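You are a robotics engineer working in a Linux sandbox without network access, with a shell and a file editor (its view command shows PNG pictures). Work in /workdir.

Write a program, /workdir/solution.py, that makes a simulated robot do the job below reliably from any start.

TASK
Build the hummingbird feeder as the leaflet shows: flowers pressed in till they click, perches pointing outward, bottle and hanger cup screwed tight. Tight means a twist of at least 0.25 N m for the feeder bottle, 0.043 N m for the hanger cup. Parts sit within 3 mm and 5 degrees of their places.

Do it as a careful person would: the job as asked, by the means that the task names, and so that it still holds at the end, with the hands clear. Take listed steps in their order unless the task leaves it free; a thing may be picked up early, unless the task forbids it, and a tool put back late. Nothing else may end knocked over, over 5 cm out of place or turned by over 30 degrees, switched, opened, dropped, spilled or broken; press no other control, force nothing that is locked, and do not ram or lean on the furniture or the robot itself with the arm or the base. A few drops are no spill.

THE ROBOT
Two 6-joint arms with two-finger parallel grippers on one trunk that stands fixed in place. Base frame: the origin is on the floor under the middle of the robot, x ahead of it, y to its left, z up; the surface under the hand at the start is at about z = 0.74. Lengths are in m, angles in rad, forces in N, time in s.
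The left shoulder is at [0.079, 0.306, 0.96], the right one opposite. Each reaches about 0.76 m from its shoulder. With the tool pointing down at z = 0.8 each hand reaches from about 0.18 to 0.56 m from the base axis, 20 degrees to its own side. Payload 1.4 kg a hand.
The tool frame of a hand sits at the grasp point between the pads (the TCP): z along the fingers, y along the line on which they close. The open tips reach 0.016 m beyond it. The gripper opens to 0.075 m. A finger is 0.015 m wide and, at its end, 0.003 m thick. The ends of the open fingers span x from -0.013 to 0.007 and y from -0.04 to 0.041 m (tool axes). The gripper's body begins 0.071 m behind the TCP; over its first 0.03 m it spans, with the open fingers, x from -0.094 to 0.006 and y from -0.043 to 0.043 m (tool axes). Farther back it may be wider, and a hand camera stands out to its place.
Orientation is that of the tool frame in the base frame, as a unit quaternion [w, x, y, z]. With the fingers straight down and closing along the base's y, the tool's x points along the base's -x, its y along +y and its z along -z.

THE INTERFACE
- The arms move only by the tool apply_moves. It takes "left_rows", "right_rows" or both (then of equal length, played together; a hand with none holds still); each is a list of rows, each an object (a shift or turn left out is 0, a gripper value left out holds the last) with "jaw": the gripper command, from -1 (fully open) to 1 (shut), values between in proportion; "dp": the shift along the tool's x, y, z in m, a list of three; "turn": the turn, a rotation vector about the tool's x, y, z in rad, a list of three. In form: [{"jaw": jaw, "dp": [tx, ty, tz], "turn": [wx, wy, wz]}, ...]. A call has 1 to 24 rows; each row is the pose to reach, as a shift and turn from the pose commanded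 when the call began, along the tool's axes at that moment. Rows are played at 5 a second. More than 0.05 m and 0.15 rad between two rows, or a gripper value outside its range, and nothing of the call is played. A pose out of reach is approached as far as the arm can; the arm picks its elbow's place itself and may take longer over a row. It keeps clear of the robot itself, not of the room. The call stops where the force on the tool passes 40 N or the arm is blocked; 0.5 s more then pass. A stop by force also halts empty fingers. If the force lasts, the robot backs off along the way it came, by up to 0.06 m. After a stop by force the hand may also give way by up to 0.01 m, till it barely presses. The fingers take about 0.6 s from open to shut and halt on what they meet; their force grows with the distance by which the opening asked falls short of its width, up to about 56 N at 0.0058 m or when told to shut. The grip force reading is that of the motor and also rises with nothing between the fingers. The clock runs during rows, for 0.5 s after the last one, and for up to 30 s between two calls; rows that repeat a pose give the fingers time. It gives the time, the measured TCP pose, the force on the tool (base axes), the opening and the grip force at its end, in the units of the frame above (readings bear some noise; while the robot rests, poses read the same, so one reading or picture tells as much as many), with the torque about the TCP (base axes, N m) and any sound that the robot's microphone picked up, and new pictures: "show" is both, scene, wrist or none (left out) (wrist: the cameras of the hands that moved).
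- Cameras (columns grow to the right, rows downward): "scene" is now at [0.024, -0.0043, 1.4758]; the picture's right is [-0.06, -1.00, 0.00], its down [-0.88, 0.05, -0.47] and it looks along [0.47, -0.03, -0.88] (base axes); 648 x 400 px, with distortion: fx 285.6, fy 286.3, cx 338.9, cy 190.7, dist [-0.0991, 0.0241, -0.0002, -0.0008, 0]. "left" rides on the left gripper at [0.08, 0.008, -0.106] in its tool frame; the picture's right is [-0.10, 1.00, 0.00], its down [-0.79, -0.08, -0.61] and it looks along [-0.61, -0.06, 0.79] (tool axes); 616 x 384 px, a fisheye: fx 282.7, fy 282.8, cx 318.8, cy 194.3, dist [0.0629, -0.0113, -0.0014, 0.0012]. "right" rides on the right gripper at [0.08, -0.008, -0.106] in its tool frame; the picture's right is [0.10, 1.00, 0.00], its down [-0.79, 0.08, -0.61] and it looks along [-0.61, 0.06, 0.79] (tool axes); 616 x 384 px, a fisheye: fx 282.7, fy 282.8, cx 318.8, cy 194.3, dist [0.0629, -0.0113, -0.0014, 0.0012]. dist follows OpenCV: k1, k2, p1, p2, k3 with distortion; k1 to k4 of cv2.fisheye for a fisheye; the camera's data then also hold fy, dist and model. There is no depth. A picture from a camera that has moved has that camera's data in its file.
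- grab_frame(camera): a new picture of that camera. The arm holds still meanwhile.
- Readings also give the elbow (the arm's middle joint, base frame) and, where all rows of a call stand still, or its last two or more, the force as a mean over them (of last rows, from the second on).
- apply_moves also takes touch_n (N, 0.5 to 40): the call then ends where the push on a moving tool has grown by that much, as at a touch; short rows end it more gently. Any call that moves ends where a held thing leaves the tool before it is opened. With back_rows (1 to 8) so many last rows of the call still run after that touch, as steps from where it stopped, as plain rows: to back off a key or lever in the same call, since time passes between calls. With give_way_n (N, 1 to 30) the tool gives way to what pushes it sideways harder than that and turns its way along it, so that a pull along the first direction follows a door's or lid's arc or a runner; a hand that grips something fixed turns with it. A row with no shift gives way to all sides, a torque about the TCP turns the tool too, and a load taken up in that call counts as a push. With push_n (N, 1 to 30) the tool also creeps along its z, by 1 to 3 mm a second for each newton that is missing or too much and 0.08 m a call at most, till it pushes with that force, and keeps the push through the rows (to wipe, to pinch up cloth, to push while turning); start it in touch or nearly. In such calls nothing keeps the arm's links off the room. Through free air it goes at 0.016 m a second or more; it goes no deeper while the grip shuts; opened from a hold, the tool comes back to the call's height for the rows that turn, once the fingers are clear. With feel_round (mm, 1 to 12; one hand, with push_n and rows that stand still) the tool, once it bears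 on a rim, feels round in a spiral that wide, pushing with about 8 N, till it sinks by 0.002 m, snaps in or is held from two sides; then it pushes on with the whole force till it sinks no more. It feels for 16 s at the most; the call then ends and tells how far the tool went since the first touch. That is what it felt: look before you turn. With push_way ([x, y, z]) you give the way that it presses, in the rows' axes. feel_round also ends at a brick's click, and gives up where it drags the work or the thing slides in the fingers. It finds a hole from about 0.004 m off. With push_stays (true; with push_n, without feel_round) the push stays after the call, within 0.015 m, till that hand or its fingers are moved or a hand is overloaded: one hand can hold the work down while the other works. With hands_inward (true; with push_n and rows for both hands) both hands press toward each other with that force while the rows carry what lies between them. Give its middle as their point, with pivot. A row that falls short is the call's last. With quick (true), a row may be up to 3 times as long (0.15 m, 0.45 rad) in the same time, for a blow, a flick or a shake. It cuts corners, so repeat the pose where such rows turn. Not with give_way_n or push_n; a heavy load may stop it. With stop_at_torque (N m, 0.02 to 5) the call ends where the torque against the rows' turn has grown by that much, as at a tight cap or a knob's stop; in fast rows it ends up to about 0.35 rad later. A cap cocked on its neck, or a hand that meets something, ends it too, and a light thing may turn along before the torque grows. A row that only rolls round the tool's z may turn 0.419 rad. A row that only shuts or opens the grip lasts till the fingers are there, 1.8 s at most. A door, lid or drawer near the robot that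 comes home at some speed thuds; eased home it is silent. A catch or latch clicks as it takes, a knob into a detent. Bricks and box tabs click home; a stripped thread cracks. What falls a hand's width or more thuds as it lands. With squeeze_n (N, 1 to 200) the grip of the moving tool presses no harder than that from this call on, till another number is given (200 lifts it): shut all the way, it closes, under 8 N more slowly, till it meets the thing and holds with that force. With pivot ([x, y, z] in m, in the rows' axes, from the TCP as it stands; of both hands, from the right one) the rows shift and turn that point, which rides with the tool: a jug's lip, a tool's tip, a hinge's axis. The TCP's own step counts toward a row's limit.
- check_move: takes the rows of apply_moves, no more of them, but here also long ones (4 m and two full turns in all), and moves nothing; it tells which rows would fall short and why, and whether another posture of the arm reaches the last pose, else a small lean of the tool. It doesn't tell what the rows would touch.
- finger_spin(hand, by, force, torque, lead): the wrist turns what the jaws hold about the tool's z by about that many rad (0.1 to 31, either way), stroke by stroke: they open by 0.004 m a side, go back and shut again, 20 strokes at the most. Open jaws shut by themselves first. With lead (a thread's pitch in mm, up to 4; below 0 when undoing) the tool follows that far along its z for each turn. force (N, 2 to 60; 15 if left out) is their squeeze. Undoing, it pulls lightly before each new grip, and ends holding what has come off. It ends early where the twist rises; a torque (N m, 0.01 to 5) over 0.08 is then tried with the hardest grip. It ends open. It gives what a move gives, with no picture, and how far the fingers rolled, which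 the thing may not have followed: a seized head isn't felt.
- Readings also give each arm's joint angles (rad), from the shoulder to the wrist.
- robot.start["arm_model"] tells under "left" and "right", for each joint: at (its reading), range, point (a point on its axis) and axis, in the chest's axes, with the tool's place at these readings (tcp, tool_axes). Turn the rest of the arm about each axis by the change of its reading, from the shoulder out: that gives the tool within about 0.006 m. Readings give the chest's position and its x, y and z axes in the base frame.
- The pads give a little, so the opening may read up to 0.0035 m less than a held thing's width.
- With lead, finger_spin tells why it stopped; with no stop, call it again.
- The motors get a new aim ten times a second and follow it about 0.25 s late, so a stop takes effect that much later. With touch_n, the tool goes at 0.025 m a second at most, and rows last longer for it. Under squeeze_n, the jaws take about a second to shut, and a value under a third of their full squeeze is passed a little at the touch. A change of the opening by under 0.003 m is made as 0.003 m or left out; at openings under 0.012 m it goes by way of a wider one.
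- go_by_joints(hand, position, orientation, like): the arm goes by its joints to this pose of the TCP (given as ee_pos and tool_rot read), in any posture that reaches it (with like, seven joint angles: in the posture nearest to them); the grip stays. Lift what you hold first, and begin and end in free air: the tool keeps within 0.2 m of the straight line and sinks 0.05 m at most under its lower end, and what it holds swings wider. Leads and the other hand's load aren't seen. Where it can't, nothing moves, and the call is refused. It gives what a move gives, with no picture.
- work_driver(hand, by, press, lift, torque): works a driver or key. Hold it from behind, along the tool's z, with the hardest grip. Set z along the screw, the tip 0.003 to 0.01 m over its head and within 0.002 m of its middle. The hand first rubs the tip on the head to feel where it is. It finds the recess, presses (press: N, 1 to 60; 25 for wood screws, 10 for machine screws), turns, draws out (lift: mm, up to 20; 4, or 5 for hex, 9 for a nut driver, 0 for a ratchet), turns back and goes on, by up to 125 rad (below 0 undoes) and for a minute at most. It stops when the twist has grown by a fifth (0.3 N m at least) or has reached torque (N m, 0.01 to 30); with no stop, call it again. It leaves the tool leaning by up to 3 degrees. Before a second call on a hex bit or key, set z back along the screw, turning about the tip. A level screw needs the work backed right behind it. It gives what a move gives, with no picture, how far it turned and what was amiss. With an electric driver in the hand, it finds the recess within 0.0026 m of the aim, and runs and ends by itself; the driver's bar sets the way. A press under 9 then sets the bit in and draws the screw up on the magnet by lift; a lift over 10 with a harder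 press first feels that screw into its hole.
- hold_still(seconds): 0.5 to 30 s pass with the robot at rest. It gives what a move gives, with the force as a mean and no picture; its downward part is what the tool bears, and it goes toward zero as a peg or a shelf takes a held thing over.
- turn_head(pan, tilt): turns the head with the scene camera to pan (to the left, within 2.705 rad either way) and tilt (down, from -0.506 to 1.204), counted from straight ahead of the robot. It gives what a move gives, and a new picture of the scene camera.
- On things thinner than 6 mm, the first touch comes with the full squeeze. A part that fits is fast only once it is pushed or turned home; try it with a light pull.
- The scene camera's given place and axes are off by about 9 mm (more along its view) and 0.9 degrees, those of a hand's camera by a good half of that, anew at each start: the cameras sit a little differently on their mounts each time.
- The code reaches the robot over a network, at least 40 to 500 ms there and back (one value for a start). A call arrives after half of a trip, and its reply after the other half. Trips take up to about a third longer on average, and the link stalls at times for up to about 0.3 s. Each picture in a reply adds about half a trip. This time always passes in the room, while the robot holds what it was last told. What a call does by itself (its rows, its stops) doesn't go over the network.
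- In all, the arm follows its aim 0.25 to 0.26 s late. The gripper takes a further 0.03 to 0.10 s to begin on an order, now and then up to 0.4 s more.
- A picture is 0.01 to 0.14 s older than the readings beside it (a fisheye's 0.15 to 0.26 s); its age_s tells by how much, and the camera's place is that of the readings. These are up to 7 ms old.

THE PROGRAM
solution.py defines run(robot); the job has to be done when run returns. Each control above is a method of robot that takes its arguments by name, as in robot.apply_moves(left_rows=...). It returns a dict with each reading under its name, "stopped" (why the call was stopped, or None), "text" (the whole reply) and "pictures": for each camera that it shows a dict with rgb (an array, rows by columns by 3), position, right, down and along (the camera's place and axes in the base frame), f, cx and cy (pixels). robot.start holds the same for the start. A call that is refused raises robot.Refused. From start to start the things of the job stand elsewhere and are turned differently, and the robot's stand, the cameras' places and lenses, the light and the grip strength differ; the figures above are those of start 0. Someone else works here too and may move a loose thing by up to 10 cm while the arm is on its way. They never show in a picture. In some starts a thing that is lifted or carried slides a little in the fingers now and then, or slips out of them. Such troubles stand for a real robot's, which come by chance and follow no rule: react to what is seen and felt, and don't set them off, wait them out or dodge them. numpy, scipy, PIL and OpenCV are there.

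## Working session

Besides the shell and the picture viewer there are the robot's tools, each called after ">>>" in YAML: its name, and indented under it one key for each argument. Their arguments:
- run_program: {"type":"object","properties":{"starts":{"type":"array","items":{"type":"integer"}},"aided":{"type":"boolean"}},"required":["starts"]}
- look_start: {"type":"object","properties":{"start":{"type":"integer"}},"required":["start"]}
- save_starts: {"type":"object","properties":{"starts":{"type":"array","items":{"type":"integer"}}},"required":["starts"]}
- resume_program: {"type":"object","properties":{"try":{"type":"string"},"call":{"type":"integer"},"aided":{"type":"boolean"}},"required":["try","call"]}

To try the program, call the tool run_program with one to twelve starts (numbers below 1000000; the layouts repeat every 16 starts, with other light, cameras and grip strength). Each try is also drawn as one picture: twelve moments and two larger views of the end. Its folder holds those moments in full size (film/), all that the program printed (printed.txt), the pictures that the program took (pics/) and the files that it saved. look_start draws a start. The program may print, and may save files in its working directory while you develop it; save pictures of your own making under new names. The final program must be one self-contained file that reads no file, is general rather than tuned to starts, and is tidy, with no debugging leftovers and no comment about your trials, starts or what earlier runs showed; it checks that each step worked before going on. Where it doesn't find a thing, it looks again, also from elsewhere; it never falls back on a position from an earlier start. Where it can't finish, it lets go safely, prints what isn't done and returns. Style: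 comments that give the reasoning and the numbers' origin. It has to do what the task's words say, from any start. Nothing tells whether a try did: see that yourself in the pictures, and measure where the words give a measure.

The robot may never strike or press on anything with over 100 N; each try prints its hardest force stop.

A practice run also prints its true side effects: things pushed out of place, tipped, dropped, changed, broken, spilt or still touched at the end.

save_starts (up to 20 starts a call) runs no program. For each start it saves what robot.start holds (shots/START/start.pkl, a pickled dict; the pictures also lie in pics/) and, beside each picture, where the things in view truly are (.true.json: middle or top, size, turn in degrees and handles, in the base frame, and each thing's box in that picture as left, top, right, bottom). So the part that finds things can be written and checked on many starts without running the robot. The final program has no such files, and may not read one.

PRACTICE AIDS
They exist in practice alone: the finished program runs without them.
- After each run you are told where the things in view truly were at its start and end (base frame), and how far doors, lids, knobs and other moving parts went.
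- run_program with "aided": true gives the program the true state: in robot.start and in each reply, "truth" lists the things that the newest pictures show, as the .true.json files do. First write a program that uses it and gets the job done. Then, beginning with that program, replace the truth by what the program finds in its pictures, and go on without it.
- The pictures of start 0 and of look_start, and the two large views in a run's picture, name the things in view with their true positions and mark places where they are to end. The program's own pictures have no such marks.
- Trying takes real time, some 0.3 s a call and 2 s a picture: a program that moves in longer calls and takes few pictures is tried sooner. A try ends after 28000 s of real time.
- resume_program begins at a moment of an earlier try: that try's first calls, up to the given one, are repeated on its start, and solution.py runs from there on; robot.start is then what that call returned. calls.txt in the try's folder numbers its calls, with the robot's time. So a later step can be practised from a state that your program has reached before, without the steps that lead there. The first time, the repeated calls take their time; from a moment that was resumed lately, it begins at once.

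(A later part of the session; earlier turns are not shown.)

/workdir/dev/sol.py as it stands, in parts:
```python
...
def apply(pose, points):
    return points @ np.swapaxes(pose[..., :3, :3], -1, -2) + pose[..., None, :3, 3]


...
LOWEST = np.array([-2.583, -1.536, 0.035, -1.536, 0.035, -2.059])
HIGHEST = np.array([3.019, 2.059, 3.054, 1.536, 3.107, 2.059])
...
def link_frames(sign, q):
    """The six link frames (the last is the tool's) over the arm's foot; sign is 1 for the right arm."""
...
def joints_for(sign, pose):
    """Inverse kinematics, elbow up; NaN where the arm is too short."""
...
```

```bash
cd /workdir; cat dev/src/20_shapes.py
```

```text
# ---------------------------------------------------------------- shapes

NOTHING, RED, YELLOW, GREEN, COPPER, CLEAR, BOARD, DARK = range(8)


def ring(radius, count, centre=(0, 0), phase=0.0):
    """A polygon that stands for a circle: its corners lie as far outside as its sides lie inside."""
    angle = circle(count) + phase
    return np.add(centre, radius * (1 + (np.pi / count) ** 2 / 3) * np.c_[np.cos(angle), np.sin(angle)])


def polygon(half_width, count):
    angle = circle(count) + np.pi / count
    return half_width / np.cos(np.pi / count) * np.c_[np.cos(angle), np.sin(angle)]


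def oblong(x0, x1, y0, y1):
    return np.array([[x1, y1], [x0, y1], [x0, y0], [x1, y0]], float)


def lifted(loop, z):
    return np.c_[loop, np.full(len(loop), z)]


def loft(sections, hollow=False):
    """A solid through (outline, height) sections, going up its outside and down its inside."""
    loops = [lifted(*section) for section in sections]
    n, m = len(loops[0]), len(loops)
    i, j = np.arange(n), (np.arange(n) + 1) % n
    faces = []
    for k in range(m if hollow else m - 1):
        a, b = k * n, (k + 1) % m * n
        faces += [np.c_[a + i, a + j, b + j], np.c_[a + i, b + j, b + i]]
    if not hollow:
        loops += [loops[0].mean(0), loops[-1].mean(0)]
        top = (m - 1) * n
        faces += [np.c_[np.full(n, m * n), j, i], np.c_[np.full(n, m * n + 1), top + i, top + j]]
    return np.vstack(loops), np.vstack(faces)


def lathe(profile, count, centre=(0, 0), hollow=False):
    return loft([(ring(radius, count, centre), z) for radius, z in profile], hollow)


def tube(outer, inner, z0, z1, count, centre=(0, 0)):
    return lathe([(outer, z0), (outer, z1), (inner, z1), (inner, z0)], count, centre, True)


def square_tube(outer, inner, z0, z1, centre=(0, 0)):
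    return loft([(polygon(h, 4) + centre, z) for h, z in ((outer, z0), (outer, z1), (inner, z1), (inner, z0))], True)


def prism(outline, z0, z1):
    return loft([(outline, z0), (outline, z1)])


def placed(solid, pose):
    return apply(pose, solid[0]), solid[1]


def rod(a, b, radius):
    way = np.subtract(b, a)
    return placed(prism(ring(radius, 10), 0, np.linalg.norm(way)), shift(*a) @ facing(unit(way)))


def plate(outline, holes, z0, z1):
    loops = [outline] + holes
    points = np.vstack(loops)
    owner = np.repeat(np.arange(len(loops)), [len(loop) for loop in loops])
    flat = Delaunay(points).simplices
    flat = flat[~((owner[flat] == owner[flat[:, :1]]).all(1) & (owner[flat[:, 0]] > 0))]
    n = len(points)
    faces = [flat[:, ::-1], flat + n]
    for k in range(len(loops)):
        i = np.flatnonzero(owner == k)
        j = np.roll(i, 1 if k else -1)
        faces += [np.c_[i, j, j + n], np.c_[i, j + n, i + n]]
    return np.vstack([lifted(points, z0), lifted(points, z1)]), np.vstack(faces)


class Shape:
    """A triangle mesh from (solid in mm, colour) pairs, with its edges and points on its skin."""

    def __init__(self, solids):
        starts = np.cumsum([0] + [len(vertices) for (vertices, _), _ in solids])
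        self.vertices = np.vstack([vertices for (vertices, _), _ in solids]) * MM
        self.faces = np.vstack([faces + start for ((_, faces), _), start in zip(solids, starts)])
        self.colours = np.concatenate([np.full(len(faces), colour) for (_, faces), colour in solids])
        a, b, c = np.moveaxis(self.vertices[self.faces], 1, 0)
        self.normals = unit(np.cross(b - a, c - a))
        pairs = np.sort(np.vstack([self.faces[:, [k, k - 1]] for k in range(3)]), 1)
        order = np.lexsort(pairs.T)
        sides = (order % len(self.faces)).reshape(-1, 2)
        bend = (self.normals[sides[:, 0]] * self.normals[sides[:, 1]]).sum(1)
        bent = bend < 0.99999
        self.edges, self.sides, self.sharp = pairs[order][::2][bent], sides[bent], bend[bent] < 0.5
        self.centre = (self.vertices.min(0) + self.vertices.max(0)) / 2
        self.radius = np.linalg.norm(self.vertices - self.centre, axis=1).max()
        self._skins, self._tree = {}, None

    def skin(self, spacing):
        """Points on the surface, one for each cube of that size, and their colours."""
        if spacing not in self._skins:
            corners = self.vertices[self.faces]
            area = np.linalg.norm(np.cross(corners[:, 1] - corners[:, 0], corners[:, 2] - corners[:, 0]), axis=1)
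            face = np.repeat(np.arange(len(area)), np.ceil(2.5 * area / spacing ** 2).astype(int))
            shares = np.random.default_rng(0).dirichlet([1, 1, 1], len(face))
            points = (corners[face] * shares[..., None]).sum(1)
            keep = np.unique(np.round(points / spacing) @ [1, 1e3, 1e6], return_index=True)[1]
            self._skins[spacing] = points[keep], self.colours[face[keep]]
        return self._skins[spacing]

    def distance(self, points, limit):
        if self._tree is None:
            self._tree = cKDTree(self.skin(1.2 * MM)[0])
        return np.minimum(self._tree.query(points, distance_upper_bound=limit, eps=0.05)[0], limit)


# The sizes below come from fitting these shapes to close pictures of the parts.  A part's z runs
# up its axis as mounted, from the end that goes in first.
THIRDS = circle(3)
TUBE_CIRCLE, SOCKET_CIRCLE = 40, 65


def on_thirds(radius):
    return radius * np.c_[np.cos(THIRDS), np.sin(THIRDS)]


def basin_shape(outer=56.6, inner=53.1, foot=3, rim=26, floor=4.7, neck_outer=17.2, neck_inner=13.6, neck_top=38.6,
                tube_outer=7.2, tube_inner=4.3, tube_top=32.2, socket_outer=8.3, socket_inner=5.3,
                socket_foot=0.9, socket_top=22.2):
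    socket = square_tube(socket_outer, socket_inner, socket_foot, socket_top, (SOCKET_CIRCLE, 0))
    return Shape([(lathe([(outer, foot), (outer, rim), (inner, rim), (inner, floor)], 48), CLEAR),
                  (tube(neck_outer, neck_inner, floor, neck_top, 24), CLEAR)]
                 + [(tube(tube_outer, tube_inner, floor, tube_top, 14, c), CLEAR) for c in on_thirds(TUBE_CIRCLE)]
                 + [(placed(socket, turn(Z, a)), RED) for a in THIRDS])


def cover_shape(outer=57, thick=3, hole=8.1, collar_outer=23.3, collar_inner=18.3, top=17.6):
    holes = [ring(collar_inner + 1, 24)] + [ring(hole, 16, c) for c in on_thirds(TUBE_CIRCLE)]
    return Shape([(plate(ring(outer, 48), holes, 0, thick), RED),
                  (tube(collar_outer, collar_inner, 0.01, top, 32), RED)])


def flower_shape(stem=3.7, tip=2.3, under=15.7, top=23.5, petal=4.95, petal_circle=7.5):
    angle = circle(36)
    aside = (angle + np.pi / 6) % (np.pi / 3) - np.pi / 6
    reach = petal_circle * np.cos(aside) + np.sqrt(petal ** 2 - (petal_circle * np.sin(aside)) ** 2)
    head = reach[:, None] * np.c_[np.cos(angle), np.sin(angle)]
    return Shape([(lathe([(tip, 0), (stem, 1.5), (stem, under + 1)], 12), YELLOW), (prism(head, under, top), YELLOW)])


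def perch_shape(peg=5.05, tip=3.5, taper=2.8, under=18.8, block=6.55, top=34.2, arm_z=25, arm=33.5, bar=21.1, wire=2.5):
    return Shape([(loft([(polygon(tip, 4), 0), (polygon(peg, 4), taper), (polygon(peg, 4), under + 1)]), GREEN),
                  (prism(polygon(block, 4), under, top), GREEN),
                  (rod((0, 0, arm_z), (arm, 0, arm_z), wire), GREEN),
                  (rod((arm, -bar, arm_z), (arm, bar, arm_z), wire), GREEN)])


def bottle_shape(neck=11.5, neck_top=19.3, shoulder=18.6, belly=25.5, belly0=28.2, belly1=120.3, crown=17,
                 crown_top=131.6, cap=12.7, cap_top=136, stud=3.5, top=147):
    return Shape([(lathe([(neck, 0), (neck, neck_top), (shoulder, neck_top + 1), (belly, belly0), (belly, belly1),
                          (crown, crown_top), (cap, crown_top + 0.2), (cap, cap_top), (stud, cap_top), (stud, top)], 24), RED)])


def cup_shape(boss=9.4, bore=5.2, under=12.9, outer=22.6, inner=20.3, rim=32.8, eye=8.6, eye_z=47, wire=1.6):
    wall = [(bore, 9), (bore, 0), (boss, 0), (boss, under), (outer, under), (outer, rim), (inner, rim), (inner, under + 2)]
    hoop = lathe([(eye + wire * np.cos(a), wire * np.sin(a)) for a in circle(6)], 14, hollow=True)
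    return Shape([(lathe(wall, 24), COPPER), (rod((0, 0, under), (0, 0, eye_z - eye), wire), COPPER),
                  (placed(hoop, shift(z=eye_z) @ turn(X, np.pi / 2)), COPPER)])


def board_shape(length, width, fittings):
    slab = prism(oblong(-length / 2, length / 2, -width / 2, width / 2), 0, 8)
    return Shape([(solid, BOARD) for solid in [slab] + fittings])


def rack_shape(ring_x=-46, outer=22.2, inner=14.4, top=29.6, pin_x=48, pin=2.5, pin_top=21):
    return board_shape(190, 90, [tube(outer, inner, 7, top, 20, (ring_x, 0)),
                                 prism(ring(pin, 8, (pin_x, 0)), 7, pin_top)])


def flower_board_shape(pitch=77, outer=9.2, inner=4.6, top=23):
    return board_shape(220, 60, [tube(outer, inner, 7, top, 12, (x, 0)) for x in (-pitch, 0, pitch)])


def perch_board_shape(pitch=76.6, socket_y=18.2, outer=10, inner=5.9, socket_top=23.8, post_y=-16.3, post_x=6, post=3.9, top=28.6):
    places = (-pitch, 0, pitch)
    return board_shape(230, 80, [square_tube(outer, inner, 7, socket_top, (x, socket_y)) for x in places]
                       + [prism(oblong(x - post_x, x + post_x, post_y - post, post_y + post), 7, top) for x in places])


# A finger in the tool frame: z, its slanted edge's x (the straight edge is at FINGER_EDGE), and how
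# far its inner and outer faces lie from the pad's plane.
FINGER = np.array([[-56, -96.3, 3.8, 26], [-42, -62.2, 3.1, 20.5], [-30, -45.7, 2.5, 15.4], [-20, -37.2, 1.9, 11],
                   [-10, -28.3, 1.4, 7.1], [0, -20, 0.9, 5.5], [8, -11.8, 0.4, 4], [14.8, -3.8, 0, 3]])
FINGER_EDGE = 7.6
FULL_OPENING = 0.075


def fingers_shape(opening):
    half = opening / MM / 2
    return Shape([(loft([(oblong(x, FINGER_EDGE, *sorted([side * (half + inner), side * (half + outer)])), z)
                         for z, x, inner, outer in FINGER]), DARK) for side in (-1, 1)])
```

```bash
cd /workdir; cat dev/src/30_vision.py dev/src/40_belief.py
```

```text
# ---------------------------------------------------------------- pictures

WOOD = np.array([0.31, 0.43])  # the table's log(R/G) and log(G/B); a camera's cast is counted from it


def chroma(image):
    logs = np.log(np.maximum(image, 0) + 4)  # the 4 keeps the grain of dark pixels from looking coloured
    return logs[..., 0] - logs[..., 1], logs[..., 1] - logs[..., 2]


def colour_cast(rgb):
    a, b = chroma(rgb.astype(np.float32))
    wood = (a > 0.2) & (a < 0.5) & (b > 0.3) & (b < 0.65)
    if wood.sum() < 2000:
        return np.zeros(2)
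    return np.array([np.median(a[wood]), np.median(b[wood])]) - WOOD


def likeness(colour, image, cast):
    """How far (0 to 1) each pixel has that colour.  Ratios of channels, so shade does not matter.

    Typical (a, b): red (1.4, 0.1), yellow (0.2, 1.5), green (-0.5, 0.5), copper (0.7, 0.85), the clear
    basin (0.18, 0.05), boards (0.2, 0.33).  The ramps run between these and the table's.
    """
    a, b = chroma(image)
    a, b = a - cast[0], b - cast[1]
    if colour == RED:
        return ramp(a - b, 0.25, 0.7)
    if colour == YELLOW:
        return ramp(b - a, 0.35, 0.9) * ramp(a, -0.2, -0.05)
    if colour == GREEN:
        return ramp(a, 0.1, -0.3) * ramp(b, 0.08, 0.22)
    if colour == COPPER:
        return ramp(a + b, 0.85, 1.35) * ramp(abs(a - b), 0.75, 0.45)
    if colour == CLEAR:
        return ramp(b, 0.36, 0.16) * ramp(a, 0.02, 0.1) * ramp(a - b, 0.7, 0.35)
    if colour == BOARD:
        # Light thrown back by red things shifts a by more than a board does, so only steps in this tell.
        wooden = ramp(a, 0.02, 0.1) * ramp(a, 0.7, 0.55) * ramp(b, 0.12, 0.22) * ramp(b, 0.9, 0.7)
        return wooden * np.clip((WOOD[0] - a) / 0.13, -1.5, 1.5)
    return ramp(image.max(-1), 140, 70) * ramp(np.maximum(a, b), 0.3, 0.1)


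def cast_rays(triangles, rays):
    """For unit rays from the origin: distance to the nearest front-facing triangle, and its index."""
    a, b, c = np.moveaxis(triangles, 1, 0)
    single = rays.astype(np.float32)
    inside = True
    for u, v in ((a, b), (b, c), (c, a)):
        inside = inside & (single @ np.cross(u, v).T.astype(np.float32) <= 0)
    ray, face = np.nonzero(inside)
    normal = np.cross(b - a, c - a)[face]
    depth = (normal * a[face]).sum(1) / ((normal * rays[ray]).sum(1) - 1e-20)
    order = np.argsort(-depth)
    order = order[depth[order] > 0]
    distance, index = np.full(len(rays), 9.0), np.full(len(rays), -1)
    distance[ray[order]], index[ray[order]] = depth[order], face[order]
    return distance, index


class View:
    """One picture, with its lens and the pose that its camera is believed to have had."""

    def __init__(self, picture, camera, cast):
        self.image = cv2.GaussianBlur(picture["rgb"].astype(np.float32), (0, 0), 0.6)
        self.camera, self.cast, self.pose = camera, cast, camera.pose()
        self.focal = np.array([picture["f"], picture["fy"]])
        self.middle = np.array([picture["cx"], picture["cy"]])
        self.dist, self.fisheye = np.asarray(picture["dist"], float), picture["model"] == "fisheye"

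    def project(self, points):
        """Pixels of points given in the camera's frame, by OpenCV's two lens models."""
        x, y, z = np.moveaxis(points, -1, 0)
        k = self.dist
        if self.fisheye:
            r = np.hypot(x, y) + 1e-12
            angle = np.arctan2(r, z)
            gain = angle * np.polyval([k[3], k[2], k[1], k[0], 1], angle ** 2) / r
            return np.stack([x * gain, y * gain], -1) * self.focal + self.middle
        x, y = x / z, y / z
        r2 = x * x + y * y
        gain = np.polyval([k[4], k[1], k[0], 1], r2)
        return np.stack([x * gain + 2 * k[2] * x * y + k[3] * (r2 + 2 * x * x),
                         y * gain + k[2] * (r2 + 2 * y * y) + 2 * k[3] * x * y], -1) * self.focal + self.middle

    def shows(self, points):
        """Whether points in the camera's frame are in the picture; a fisheye is black beyond 1 rad."""
        pixels = self.project(points)
        return ((unit(points)[..., 2] > 0.54) & (pixels > 4).all(-1)
                & (pixels < np.array(self.image.shape[1::-1]) - 5).all(-1))

    def sample(self, pixels):
        pixels = pixels.astype(np.float32)
        return cv2.remap(self.image, pixels[..., 0], pixels[..., 1], cv2.INTER_CUBIC)

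    def from_above(self, xs, ys, z):
        """The picture as it falls on a level plane (rows along x), black where it does not reach."""
        grid = np.stack(np.broadcast_arrays(xs[:, None], ys[None], z), -1)
        points = apply(inverse(self.pose), grid)
        return self.sample(self.project(points)) * self.shows(points)[..., None]

    def onto_plane(self, points, z):
        """Where the camera sees these points against a level plane (x and y)."""
        eye = self.pose[:3, 3]
        return eye[:2] + (points[..., :2] - eye[:2]) * (z - eye[2]) / np.minimum(points[..., 2:] - eye[2], -0.01)

    def outline(self, shape, pose, bodies):
        """Visible points, 3 px apart, on a shape's silhouette and creases.  bodies: all that may hide them.

        Gives the points in the camera's frame, the way across the edge from its nearer to its farther side,
        and the colours on these two sides.
        """
        to_camera = inverse(self.pose)

        def seen(body, body_pose):
            local = to_camera @ body_pose
            vertices = apply(local, body.vertices)
            return vertices, ((body.normals @ local[:3, :3].T) * vertices[body.faces[:, 0]]).sum(1) < 0

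        def cone(body, body_pose):
            centre = apply(to_camera @ body_pose, body.centre)[0]
            ratio = body.radius / np.linalg.norm(centre)
            return unit(centre), np.arcsin(ratio) if ratio < 1 else np.pi

        vertices, front = seen(shape, pose)
        sides = front[shape.sides]
        edge = np.flatnonzero((sides[:, 0] != sides[:, 1]) | (shape.sharp & sides.all(1)))
        a, b = vertices[shape.edges[edge, 0]], vertices[shape.edges[edge, 1]]
        length = np.linalg.norm(unit(a) - unit(b), axis=1) * self.focal[0] + 1e-9
        ends = np.cumsum(length)
        step = np.clip(ends[-1] / 150, 1.5, 3.0)
        along = np.arange(step / 2, ends[-1], step)
        k = np.searchsorted(ends, along)
        points = b[k] + (a[k] - b[k]) * ((ends[k] - along) / length[k])[:, None]
        inside = self.shows(points)
        points, k = points[inside], k[inside]
        across = unit(np.cross(b[k] - a[k], points))

        axis, spread = cone(shape, pose)
        triangles, colours = [], []
        for body, body_pose in bodies:
            other_axis, other_spread = cone(body, body_pose)
            if np.arccos(np.clip(axis @ other_axis, -1, 1)) < spread + other_spread:
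                vertices, front = seen(body, body_pose)
                triangles.append(vertices[body.faces[front]])
                colours.append(body.colours[front])
        triangles, colours = np.vstack(triangles), np.concatenate(colours + [[NOTHING]])
        (d0, f0), (d1, f1) = (cast_rays(triangles, unit(unit(points) + side * 0.7 / self.focal[0] * across))
                              for side in (-1, 1))
        flip = d1 < d0
        near, far = colours[np.where(flip, f1, f0)], colours[np.where(flip, f0, f1)]
        # Just inside a rounded silhouette the surface is already several mm nearer than the edge.
        depth = np.linalg.norm(points, axis=1)
        keep = ((np.maximum(d0, d1) > depth - 2 * MM) & (np.minimum(d0, d1) > depth - 12 * MM)
                & np.isin(near, shape.colours) & ((abs(d0 - d1) > 2 * MM) | shape.sharp[edge[k]] | (near != far)))
        return points[keep], np.where(flip[:, None], -across, across)[keep], near[keep], far[keep]

    def find_edges(self, pixels, normals, near, far, reach):
        """How far along its normal each edge point's match lies in the picture, and a weight for it.

        A match is a peak of the colour gradient where the shape's colour ends; shadows do not pass that.
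        """
        offsets = np.arange(-reach - 2, reach + 2.01, 0.5)
        strip = self.sample(pixels[:, None] + normals[:, None] * offsets[:, None])
        slope = np.linalg.norm(strip[:, 2:] - strip[:, :-2], axis=2)
        before, here, after = slope[:, 2:-4], slope[:, 3:-3], slope[:, 4:-2]
        offsets = offsets[4:-4]
        own = np.zeros(strip.shape[:2])
        for colour in np.unique(near):
            own[near == colour] = likeness(colour, strip[near == colour], self.cast)
        inner, outer = own[:, :-8], own[:, 8:]
        gate = ramp(np.where((near == far)[:, None], np.maximum(inner, outer), inner - outer), 0, 0.5)
        gate = gate * ramp(here, 2, 7) * (here >= before) * (here > after)
        best = (gate * np.minimum(here, 40) ** 0.5 * np.exp(-(offsets / reach) ** 2)).argmax(1)
        pick = np.arange(len(best)), best
        bend = np.minimum(before[pick] - 2 * here[pick] + after[pick], -1e-6)
        return offsets[best] + np.clip(0.25 * (before[pick] - after[pick]) / bend, -0.3, 0.3), gate[pick]

    def measure(self, shape, pose, bodies, reach):
        """Normal equations (6 x 6, 6) for the motion that lays the shape on its edges in the picture,
        and the counts of outline points (found, expected)."""
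        points, across, near, far = self.outline(shape, pose, bodies)
        crease = near == far
        if crease.all():
            return np.zeros((6, 6)), np.zeros(6), np.zeros(2)
        pixels = self.project(points)
        slopes = np.stack([self.project(points + 1e-6 * axis) - pixels for axis in np.eye(3)], -1) / 1e-6
        tangent = unit((slopes @ np.cross(across, points)[..., None])[..., 0])
        normals = np.c_[tangent[:, 1], -tangent[:, 0]]
        pull = (normals[:, None] @ slopes)[:, 0]
        outward = np.sign((pull * across).sum(1))[:, None]
        offset, weight = self.find_edges(pixels, normals * outward, near, far, reach)
        # Creases are faint and close together, so they only count once the silhouette is in place.
        share = np.where(crease, 0.4 * (reach <= 3), 1.0)
        count = np.array([(share * (weight > 0.3) * ramp(abs(offset), 1.6, 0.6)).sum(), share.sum()])
        weight = weight * share / (1 + (offset / (0.4 * reach)) ** 2) ** 2
        # Neighbours share their errors (blur, glints, the shape's own): at most 40 count as independent.
        weight *= min(1.0, 40 / share.sum()) / (0.2 * reach) ** 2
        pull = pull * outward @ self.pose[:3, :3].T
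        rows = np.c_[pull, np.cross(apply(self.pose, points), pull)]
        return rows.T @ (rows * weight[:, None]), rows.T @ (weight * offset), count


def match_poses(views, points, colours, turns, around, reach, heights, count, hide):
    """Poses of a body on the table that best explain the colour patches near a place, best first.

    Each turn's silhouette is drawn on a level plane and slid over the picture of that plane, by FFT.
    hide: points of other known things, whose patches are blanked.
    """
    centre = (points.min(0) + points.max(0)) / 2
    radius = np.linalg.norm(points - centre, axis=1).max()
    cell = match_cell(radius)
    size = fft.next_fast_len(int(2 * (1.15 * radius + reach) / cell) + 4, True)
    steps = (np.arange(size) - size // 2) * cell
    plane = TABLE + min(radius / 2, 0.02)
    # A band-pass makes the score rest on outlines, so that it bears gaps and touching neighbours.
    wave = np.hypot(*np.meshgrid(fft.fftfreq(size), fft.rfftfreq(size), indexing="ij")) * 2 * np.pi
    band = (np.exp(-(0.5 * wave) ** 2) * (1 - 0.9 * np.exp(-(3 * wave) ** 2))).astype(np.float32)
    patches = []
    for view in views:
        patch = view.from_above(around[0] + steps, around[1] + steps, plane)
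        free = 1 - stamp(view.onto_plane(hide, plane), around[0] + steps, around[1] + steps)
        patches.append({c: fft.rfft2((likeness(c, patch, view.cast) * free).astype(np.float32))
                        for c in np.unique(colours)})
    found = []
    slide = fft.fftfreq(size) * size * cell
    too_far = np.hypot(slide[:, None], slide) > reach
    for some in np.array_split(turns, len(turns) * max(len(points), size * size) // 400000 + 1):
        cloud = apply(some, points - centre)
        middle = np.c_[np.tile(around[:2], (len(some), 1)), TABLE - cloud[..., 2].min(1)]
        cloud += middle[:, None]
        total = np.zeros((len(heights), len(some), size, size), np.float32)
        for view, patch in zip(views, patches):
            order = np.argsort(cloud[..., 2], axis=1) if len(patch) > 1 else np.arange(len(points))[None]
            cells = np.round((view.onto_plane(cloud, plane) - around[:2]) / cell).astype(int) + size // 2
            cells = np.take_along_axis(np.clip(cells, 0, size - 1), order[..., None], 1)
            drawn = np.zeros((len(some), size, size), np.uint8)
            drawn[np.arange(len(some))[:, None], cells[..., 0], cells[..., 1]] = colours[order]
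            spectra = {c: fft.rfft2((drawn == c).astype(np.float32)) for c in patch}
            score = fft.irfft2(sum(spectra[c].conj() * band * patch[c] for c in patch), (size, size))
            score /= np.sqrt(sum(abs(s) ** 2 * band for s in spectra.values()).sum((1, 2)))[:, None, None]
            spot = np.r_[around[:2], plane]
            for k, height in enumerate(heights):
                parallax = (view.onto_plane(spot + height * Z, plane) - spot[:2]) / cell
                total[k] += np.roll(score, -np.round(parallax).astype(int), (1, 2))
        total[:, :, too_far] = -np.inf
        flat = np.moveaxis(total, 0, 1).reshape(len(some), -1)
        k, i, j = np.unravel_index(flat.argmax(1), (len(heights), size, size))
        poses = frame(place=middle + np.c_[slide[i], slide[j], np.take(heights, k)]) @ some @ shift(*-centre)
        found += zip(flat.max(1), poses)
    best = []
    for _, pose in sorted(found, key=lambda entry: -entry[0]):
        if all(angle_between(pose, other) > 0.4 for other in best):
            best.append(pose)
        if len(best) == count:
            break
    return best


def match_cell(radius):
    return float(np.clip(round(radius / 14, 4), 1.5 * MM, 4 * MM))


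def stamp(points, xs, ys):
    """A map over xs, ys that is 1 in and next to the cells that hold the points."""
    cells = np.round((points - [xs[0], ys[0]]) / (xs[1] - xs[0])).astype(int)
    cells = cells[(cells >= 0).all(1) & (cells < [len(xs), len(ys)]).all(1)]
    out = np.zeros((len(xs), len(ys)), np.uint8)
    out[cells[:, 0], cells[:, 1]] = 1
    return cv2.dilate(out, np.ones((3, 3), np.uint8))


# ---------------------------------------------------------------- the estimate

class Belief:
    """The joint covariance of all estimated quantities."""

    def __init__(self):
        self.nodes, self.covariance = [], np.zeros((0, 0))

    def add(self, node, size):
        start = len(self.covariance)
        self.covariance = np.pad(self.covariance, (0, size))
        self.nodes.append(node)
        return slice(start, start + size)

    def step(self, normal, gradient):
        """One Gauss-Newton step of the iterated Kalman update; gives the covariance that it would leave."""
        drift = np.concatenate([node.drift() for node in self.nodes])
        after = np.linalg.solve(np.eye(len(drift)) + self.covariance @ normal, self.covariance)
        change = after @ (gradient + normal @ drift) - drift
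        for node in self.nodes:
            node.step(change[node.slot])
        return (after + after.T) / 2

    def accept(self, covariance):
        self.covariance = covariance
        for node in self.nodes:
            node.prior = node.value


def spread(lengths, angles):
    return np.r_[np.broadcast_to(lengths, 3), np.broadcast_to(angles, 3)]


class Node:
    """A frame whose pose in its parent frame is estimated."""

    def __init__(self, belief, parent, value, deviation):
        self.belief, self.slot = belief, belief.add(self, len(deviation))
        self.reset(parent, value, deviation)

    def reset(self, parent, value, deviation):
        self.parent, self.value, self.prior = parent, value, value
        self.belief.covariance[self.slot] = self.belief.covariance[:, self.slot] = 0
        self.loosen(deviation)

    def loosen(self, deviation):
        self.belief.covariance[self.slot, self.slot] += np.diag(np.square(deviation))

    def pose(self):
        return self.value if self.parent is None else self.parent.pose() @ self.value

    def motions(self):
        return adjoint(self.pose())

    def jacobian(self):
        """How the frame moves (about the base frame's origin) with each estimated quantity."""
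        out = np.zeros((6, len(self.belief.covariance))) if self.parent is None else self.parent.jacobian()
        out[:, self.slot] += self.motions()
        return out

    def drift(self):
        return to_twist(inverse(self.prior) @ self.value)

    def step(self, change):
        self.value = self.value @ from_twist(change)
```

```bash
cd /workdir; cat dev/src/50_arm.py; cat dev/kin.py
```

```text
# ---------------------------------------------------------------- the arms

# Link lengths and joint ranges are those of robot.start["arm_model"], without its dummy third joint.
UPPER_ARM, FOREARM, WRIST, TOOL = 0.264, (0.245, 0.06), 0.074, (0.044, 0.1663)
LOWEST = np.array([-2.583, -1.536, 0.035, -1.536, 0.035, -2.059])
HIGHEST = np.array([3.019, 2.059, 3.054, 1.536, 3.107, 2.059])
# From the readings while pressing on the table: each joint's spring (N m / rad), and how far it stays
# behind its aim through friction (rad).
STIFFNESS = np.array([80, 80, 80, 10, 10, 10.0])
FRICTION = np.array([4, 12, 12, 6.5, 6, 6.5]) * 1e-3
PLAY = 0.003  # half the first joint's backlash; gravity keeps the others' to one side
# Rough link masses (link, centre, kg): only the trend of the sag matters, its size is estimated.
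MASSES = ((1, (0, 0, 0.13), 1.2), (2, (0.12, 0, 0.05), 0.9), (3, (0.05, 0, 0.03), 0.45), (4, (0, 0, 0), 0.35),
          (5, (-0.03, 0, -0.1), 0.8))
DOWN = turn(Y, np.pi)
# What the error model leaves unexplained at one posture.
WOBBLE = spread(0.7 * MM, 0.004)


def link_frames(sign, q):
    """The six link frames (the last is the tool's) over the arm's foot; sign is 1 for the right arm."""
    q = np.moveaxis(q, -1, 0)
    steps = (shift(z=0.04) @ turn(Z, sign * q[0]), shift(0.02) @ turn(Y, q[1]),
             shift(z=UPPER_ARM) @ turn(Y, q[2] - np.pi / 2), shift(FOREARM[0], 0, FOREARM[1]) @ turn(Y, q[3]),
             shift(WRIST) @ turn(Z, sign * (np.pi / 2 - q[4])),
             turn(X, sign * q[5]) @ turn(Y, np.pi / 2) @ shift(TOOL[0], 0, TOOL[1]))
    frames = [steps[0]]
    for step in steps[1:]:
        frames.append(frames[-1] @ step)
    return np.stack(frames, -3)


def joint_motions(sign, frames):
    """For each joint the motion that one rad gives (..., 6 components, 6 joints), about the frames' origin."""
    axes = np.stack([sign * frames[..., 0, :3, 2], frames[..., 1, :3, 1], frames[..., 2, :3, 1], frames[..., 3, :3, 1],
                     -sign * frames[..., 4, :3, 2], sign * frames[..., 4, :3, 0]], -2)
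    return np.swapaxes(np.concatenate([np.cross(frames[..., [0, 1, 2, 3, 4, 4], :3, 3], axes), axes], -1), -1, -2)


def joints_for(sign, pose):
    """Inverse kinematics, elbow up; NaN where the arm is too short."""
    wrist = apply(pose, np.array([-TOOL[0], 0, -TOOL[1]]))[..., 0, :]
    swing = np.arctan2(wrist[..., 1], wrist[..., 0])
    local = turn(Z, -swing) @ pose
    yaw, pitch = np.arcsin(np.clip(local[..., 1, 2], -1, 1)), np.arctan2(-local[..., 2, 2], local[..., 0, 2])
    out = np.hypot(wrist[..., 0], wrist[..., 1]) - 0.02 - WRIST * np.cos(pitch)
    up = wrist[..., 2] - 0.04 + WRIST * np.sin(pitch)
    span, fore = np.hypot(out, up), np.hypot(*FOREARM)
    with np.errstate(invalid="ignore"):
        shoulder = np.arctan2(out, up) - np.arccos((UPPER_ARM ** 2 + span ** 2 - fore ** 2) / (2 * UPPER_ARM * span))
        elbow = np.arccos((span ** 2 - UPPER_ARM ** 2 - fore ** 2) / (2 * UPPER_ARM * fore))
    elbow = elbow + np.arctan2(FOREARM[1], FOREARM[0])
    roll = turn(Z, -yaw) @ turn(Y, -pitch) @ local
    return np.stack([sign * swing, shoulder, elbow, (pitch - shoulder - elbow + 1.5 * np.pi) % (2 * np.pi) - np.pi,
                     np.pi / 2 - sign * yaw, sign * np.arctan2(roll[..., 2, 1], roll[..., 1, 1])], -1)


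def leeway(q):
    """How far (rad) a posture is from a joint's end, a straight elbow or the wrist's gimbal lock."""
    low, high = LOWEST + [0, 0, 0.45, 0, 0.15, 0], HIGHEST - [0, 0, 0, 0, 0.15, 0]
    return np.nan_to_num(np.minimum(q - low, high - q).min(-1), nan=-9)


class Joints(Node):
    """The chain from foot to tool.  Estimated for each joint: offset, sag under load, backlash."""

    def __init__(self, belief, foot, sign):
        super().__init__(belief, foot, np.zeros(19), np.r_[[0.03] * 6, [0.005] * 12, PLAY])
        self.sign, self.read, self.play, self.known = sign, np.zeros(6), 0.0, (None, None, None, None)

    def causes(self, q):
        """(..., 6, 19): what each estimated quantity adds to each joint's angle at these readings."""
        frames = link_frames(self.sign, q)
        motions, load = joint_motions(self.sign, frames), np.zeros(q.shape)
        for link, centre, mass in MASSES:
            place = apply(frames[..., link, :, :], np.array(centre))[..., 0, :]
            rise = motions[..., 2, :] + motions[..., 3, :] * place[..., 1:2] - motions[..., 4, :] * place[..., :1]
            load -= 9.8 * mass * rise * (np.arange(6) <= link)
        eye = np.eye(6) + 0 * q[..., None]
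        return np.concatenate([eye, eye * load[..., None], eye * np.tanh(load / 0.05)[..., None],
                               -eye[..., :1] * self.play_at(q)[..., None, None]], -1)

    def play_at(self, q):
        return np.clip(self.play + (q[..., 0] - self.read[0]) / PLAY, -1, 1)

    def frames(self, q):
        return self.parent.pose() @ link_frames(self.sign, q + self.causes(q) @ self.value)

    def pose(self):
        inputs = (self.read, self.value, self.parent.value)
        if any(new is not old for new, old in zip(inputs, self.known)):
            self.known = inputs + (self.frames(self.read)[5],)
        return self.known[3]

    def motions(self):
        return joint_motions(self.sign, self.frames(self.read)) @ self.causes(self.read)

    def drift(self):
        return self.value - self.prior

    def step(self, change):
        self.value = self.value + change


def camera_pose(picture):
    u, _, v = np.linalg.svd(np.c_[picture["right"], picture["down"], picture["along"]])
    return frame(u @ v, picture["position"])


def eased(count):
    t = np.arange(1, count + 1) / count
    return t * t * (3 - 2 * t)


class Arm:
    """One arm: where its hand truly is, and moves that allow for its soft, sticky joints."""

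    def __init__(self, robot, belief, side):
        self.robot, self.side, self.sign = robot, side, 1 if side == "right" else -1
        self.origin = shift(0.06, -0.3 * self.sign, 0.92)
        self.foot = Node(belief, None, self.origin, spread(2 * MM, (0.012, 0.02, 0.001)))
        self.joints = Joints(belief, self.foot, self.sign)
        self.hand = Node(belief, self.joints, np.eye(4), WOBBLE)
        self.held, self.heard, self.jaw = None, "", FULL_OPENING
        self.note(robot.start)
        self.aim = self.q
        picture = robot.start["pictures"][side]
        self.camera = Node(belief, self.hand, inverse(self.read_pose(self.q)) @ camera_pose(picture),
                           spread((4 * MM, 4 * MM, 10 * MM), 0.01))
        self.cast = colour_cast(picture["rgb"])

    @property
    def q(self):
        return self.joints.read

    def pose(self):
        return self.hand.pose()

    def read_pose(self, q):
        return self.origin @ link_frames(self.sign, q)[..., 5, :, :]

    def note(self, reply):
        """Take in a reply's readings.  The position is the steadiest of them, so it refines the angles."""
        q = np.delete(reply[self.side + "_joint angles"], 2)
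        told = frame(Rotation.from_quat(np.roll(reply[self.side + "_tool_rot"], -1)).as_matrix(), reply[self.side + "_ee_pos"])
        frames = self.origin @ link_frames(self.sign, q)
        weights = 1 / spread(0.12 * MM, 0.001)
        rows = weights[:, None] * (adjoint(inverse(frames[5])) @ joint_motions(self.sign, frames))
        q = q + np.linalg.solve(rows.T @ rows + np.eye(6) / 0.0006 ** 2, rows.T @ (weights * to_twist(inverse(frames[5]) @ told)))
        # The unexplained error belongs to a posture: it fades as the arm moves on, and a new one comes.
        keep = np.exp(-abs(q - self.q).max() / 0.4)
        covariance = self.hand.belief.covariance
        covariance[self.hand.slot] *= keep
        covariance[:, self.hand.slot] *= keep
        self.hand.loosen(WOBBLE * np.sqrt(1.03 - keep ** 2))
        self.hand.value = self.hand.prior = from_twist(keep * to_twist(self.hand.value))
        self.joints.play, self.joints.read = self.joints.play_at(q), q
        self.width = reply[self.side + "_width"]
        self.heard += reply.get("text", "")

    def solve(self, poses):
        """The readings at which the hand truly has these poses."""
        true = joints_for(self.sign, inverse(self.foot.pose()) @ poses)
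        q = true - self.joints.value[:6]
        good = leeway(q) > -0.1
        for _ in range(2):
            q[good] = true[good] - self.joints.causes(q[good]) @ self.joints.value
        return q

    def solve_near(self, poses):
        """The same close to the present posture, where the hand's present error holds too."""
        return self.solve(poses @ inverse(self.hand.value))

    def play(self, aims, **options):
        """Send the joints' aims as rows.  Raises Failed if the robot stops on the way."""
        for some in np.array_split(aims, (len(aims) + 19) // 20):
            twists = to_twist(inverse(self.read_pose(self.aim)) @ self.read_pose(some))
            rows = [{"dp": t[:3].tolist(), "turn": t[3:].tolist(), "jaw": 1 - 2 * self.jaw / FULL_OPENING} for t in twists]
            reply = self.robot.apply_moves(**{self.side + "_rows": rows}, **options)
            self.note(reply)
            self.aim = some[-1]
            if reply["stopped"]:
                self.take_aim()
                raise Failed(f"the {self.side} arm stopped: {reply['stopped']}")

    def take_aim(self):
        """After a stop the robot's commanded pose is unknown: command the present one outright."""
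        self.aim = self.q
        pose = self.read_pose(self.q)
        try:
            self.note(self.robot.go_by_joints(
                hand=self.side, position=pose[:3, 3].tolist(), like=np.insert(self.q, 2, 0).tolist(),
                orientation=np.roll(Rotation.from_matrix(pose[:3, :3]).as_quat(), 1).tolist()))
        except self.robot.Refused:
            pass

    def spaced(self, aims):
        """The aims, with more between them wherever a step would pass a row's limits (0.05 m, 0.15 rad)."""
        out, last = [], self.aim
        for aim in aims:
            step = to_twist(inverse(self.read_pose(last)) @ self.read_pose(aim))
            count = int(max(np.linalg.norm(step[:3]) / 0.044, np.linalg.norm(step[3:]) / 0.135)) + 1
            out += list(np.linspace(last, aim, count + 1)[1:])
            last = aim
        return np.array(out)

    def follow(self, postures, load=0.0):
        """Go through these postures, each joint's aim leading by its friction in the way that it moves."""
        lead, last, aims = np.clip((self.aim - load - self.q) / FRICTION, -1, 1), self.q, []
        for q in postures:
            lead = np.clip(lead + (q - last) / 0.001, -1, 1)
            aims.append(q + lead * FRICTION + load)
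            last = q
        self.play(self.spaced(aims + aims[-1:]))

    def travel(self, corners):
        """Straight in joint space from corner to corner, slowing at each so that the lag cuts none."""
        postures, last = [], self.q
        for q in corners:
            poses = self.read_pose(np.linspace(last, q, 9))
            steps = to_twist(inverse(poses[:-1]) @ poses[1:])
            count = 12 * max(np.linalg.norm(steps[:, :3], axis=1).max() / 0.04, np.linalg.norm(steps[:, 3:], axis=1).max() / 0.13)
            postures += list(last + eased(int(count) + 2)[:, None] * (q - last))
            last = q
        self.follow(postures)

    def line_to(self, pose, count):
        start = self.pose()
        return self.solve_near(start @ from_twist(eased(count)[:, None] * to_twist(inverse(start) @ pose)))

    def glide(self, pose, pace=0.008):
        """In a straight line, at about that many m a row."""
        step = to_twist(inverse(self.pose()) @ pose)
        postures = self.line_to(pose, int(max(np.linalg.norm(step[:3]) / pace, np.linalg.norm(step[3:]) / 0.07)) + 2)
        if leeway(postures).min() < -0.02:
            raise Failed(f"the {self.side} arm cannot reach that far")
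        self.follow(postures)

    def set_jaw(self, opening, **options):
        self.jaw = float(np.clip(opening, 0, FULL_OPENING))
        self.play(self.aim[None], **options)

    def view(self):
        return View(self.robot.grab_frame(camera=self.side)["pictures"][self.side], self.camera, self.cast)


def finger_spheres():
    """(x, y from the pad's plane, z, radius) of spheres that fill one finger."""
    out = []
    for z in (14, 11, 8, 4, 0, -5, -10, -16, -23, -31, -41, -53):
        x, inner, outer = (np.interp(z, FINGER[:, 0], FINGER[:, k]) for k in (1, 2, 3))
        r = (outer - inner) / 2
        count = int((FINGER_EDGE - x - 2 * r) / max(1.6 * r, 3.2)) + 2
        out += [(along, inner + r, z, r) for along in np.linspace(x + r, FINGER_EDGE - r, count)]
    return np.array(out) * MM


FINGER_SPHERES = finger_spheres()
# Finger slide, roll housing and camera with its stalk (tool frame), and the links (link, x, z, radius), in mm.
BODY_SPHERES = np.array([(x, y, -84, 20) for x in (-80, -56, -32, -8) for y in (-30, 0, 30)]
                        + [(-44, 0, z, 37) for z in (-115, -145, -175, -200)]
                        + [(10, 0, -122, 16), (35, 0, -124, 14), (60, 0, -122, 14), (88, 0, -118, 27)]) * MM
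LINK_SPHERES = ([(1, 0, z, 50) for z in (130, 200, 264)] + [(2, x, 60, 42) for x in (40, 90, 140, 190, 245)]
                + [(3, 37, 20, 45), (3, 74, 35, 42)])


def hand_spheres(opening):
    finger = FINGER_SPHERES + [0, opening / 2, 0, 0]
    return np.vstack([finger, finger * [1, -1, 1, 1], BODY_SPHERES])


def arm_spheres(frames, opening):
    """Centres (..., n, 3) and radii of spheres round the whole arm."""
    hand = hand_spheres(opening)
    links = [apply(frames[..., link, :, :], np.array([x, 0, z]) * MM) for link, x, z, _ in LINK_SPHERES]
    return (np.concatenate([apply(frames[..., 5, :, :], hand[:, :3])] + links, -2),
            np.r_[hand[:, 3], [r * MM for *_, r in LINK_SPHERES]])


def gaps(centres, radii, other_centres, other_radii):
    """For each of the first spheres, the gap to the nearest of the others."""
    squares = (centres ** 2).sum(-1)[..., None] + (other_centres ** 2).sum(-1) - 2 * centres @ other_centres.T
    return (np.sqrt(np.maximum(squares, 0)) - other_radii).min(-1) - radii


import numpy as np
from scipy.spatial.transform import Rotation as Rot
CHEST=np.array([0,0,0.96])
def rv(v): return Rot.from_rotvec(v).as_matrix()
def rlog(R): return Rot.from_matrix(R).as_rotvec()
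def T(R=np.eye(3),p=(0,0,0)):
    M=np.eye(4);M[:3,:3]=R;M[:3,3]=p;return M
def inv(M): return T(M[:3,:3].T,-M[:3,:3].T@M[:3,3])
def Rx(a): return rv([a,0,0])
def Ry(a): return rv([0,a,0])
def Rz(a): return rv([0,0,a])
DOWN=np.array([[-1.,0,0],[0,1,0],[0,0,-1]])
SG={'left':-1,'right':1}
LO=np.array([-2.583,-1.536,0.035,-1.536,0.035,-2.059]);HI=np.array([3.019,2.059,3.054,1.536,3.107,2.059])
UP=0.264;FX,FZ=0.245,0.06;FORE=np.hypot(FX,FZ);FA=np.arctan2(FZ,FX);WR=0.074;TZ=0.1663;TX=0.044
R0=np.array([[0.,0,1],[0,1,0],[-1,0,0]])
def fk(side,q,frames=False):
    s=SG[side]
    M=T(Rz(s*q[0]),[0.06,-0.3*s,0.96])
    A=M@T(Ry(q[1]),[0.02,0,0])
    B=A@T(Ry(q[2]-np.pi/2),[0,0,UP])
    C=B@T(Ry(q[3]),[FX,0,FZ])
    D=C@T(Rz(-s*(q[4]-np.pi/2)),[WR,0,0])
    E=D@T(Rx(s*q[5]))@T(R0,[TZ,0,-TX])
    return (M,A,B,C,D,E) if frames else E
def wrap(a): return (a+np.pi)%(2*np.pi)-np.pi
def ik(side,M):
    s=SG[side];R=M[:3,:3]
    W=M[:3,3]-TZ*R[:,2]-TX*R[:,0]-[0.06,-0.3*s,0.96]
    a=np.arctan2(W[1],W[0]);Rl=Rz(-a)@R;z=Rl[:,2]
    yaw=np.arcsin(np.clip(z[1],-1,1));pit=np.arctan2(-z[2],z[0])
    r=np.hypot(W[0],W[1])-0.02-WR*np.cos(pit);h=W[2]+WR*np.sin(pit)
    d=np.hypot(r,h)
    if d>UP+FORE-1e-4 or d<0.03: return None
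    q1=np.arctan2(r,h)-np.arccos((UP**2+d*d-FORE**2)/(2*UP*d))
    q2=np.pi-np.arccos((UP**2+FORE**2-d*d)/(2*UP*FORE))+FA
    q3=wrap(pit-q1-q2+np.pi/2)
    X=(Ry(pit)@Rz(yaw)).T@Rl@R0.T
    return np.array([s*a,q1,q2,q3,np.pi/2-s*yaw,s*np.arctan2(X[2,1],X[1,1])])
def margin(q): return -9 if q is None else min((q-LO).min(),(HI-q).min())
def pose_of(d,side):
    w,x,y,z=d[side+'_tool_rot'];return T(Rot.from_quat([x,y,z,w]).as_matrix(),d[side+'_ee_pos'])
def joints_of(d,side): return np.delete(np.array(d[side+'_joint angles']),2)
if __name__=='__main__':
    import pickle
    np.set_printoptions(precision=4,suppress=True,linewidth=160)
    for s in (0,8,3,5):
        d=pickle.load(open(f'shots/{s}/start.pkl','rb'))
        for side in SG:
            q=joints_of(d,side);M=pose_of(d,side);E=inv(M)@fk(side,q)
            print(E[:3,3],rlog(E[:3,:3]),ik(side,M)-q)
```

```bash
cd /workdir/dev; sed -i 's|    return points @ np.swapaxes(pose\[..., :3, :3\], -1, -2) + pose\[..., None, :3, 3\]|    return np.atleast_2d(points) @ np.swapaxes(pose[..., :3, :3], -1, -2) + pose[..., None, :3, 3]|' src/10_frames.py; cat build.py; cat > t1.py <<'E'
import build, numpy as np, kin
from sol import *
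rng=np.random.default_rng(0)
q=rng.uniform(LOWEST+[0,0,.5,0,.2,0],HIGHEST-[0,0,0,0,.2,0],(1000,6)); q[:,0]=rng.uniform(-1.5,1.5,1000); q[:,1]=rng.uniform(-.3,1.5,1000)
for s in (1,-1):
    P=link_frames(s,q)[:,5]; e=abs(joints_for(s,P)-q).max(1); print(np.percentile(e,[50,80,90,99]))
E
python t1.py; cat lay.py | head -40; python lay.py | head -80
```

```text
import glob,os
def source(): return ''.join(open(f).read() for f in sorted(glob.glob('/workdir/dev/src/*.py'))).rstrip()+'\n'
def build():
    s=source();p='/workdir/dev/sol.py'
    if not os.path.exists(p) or open(p).read()!=s: open(p,'w').write(s)
build()
[4.44089210e-16 8.88178420e-16 1.33226763e-15 3.66484620e-15]
[4.44089210e-16 8.88178420e-16 1.33226763e-15 3.66484620e-15]
import json,cv2,numpy as np
for s in range(16):
    t=json.load(open(f'shots/{s}/pics/000_scene.true.json'))['things']
    o=[]
    for x in t:
        n=x['name'].replace('feeder ','').replace('hanger ','')
        if n in('basin','cover','perch','flower','bottle','cup'): o.append(f"{n[:3]}({x['centre'][0]:.2f},{x['centre'][1]:.2f},z{(x['centre'][2]-.74)*1e3:.0f},y{x['yaw']:.0f},t{x['tilt']})")
        elif n=='bottle rack': o.append(f"rack({x['centre'][0]:.2f},{x['centre'][1]:.2f})")
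    print(s,' '.join(o))Traceback (most recent call last):
  File "/workdir/dev/lay.py", line 3, in <module>
    t=json.load(open(f'shots/{s}/pics/000_scene.true.json'))['things']
                ~~~~^^^^^^^^^^^^^^^^^^^^^^^^^^^^^^^^^^^^^^^
FileNotFoundError: [Errno 2] No such file or directory: 'shots/0/pics/000_scene.true.json'
```

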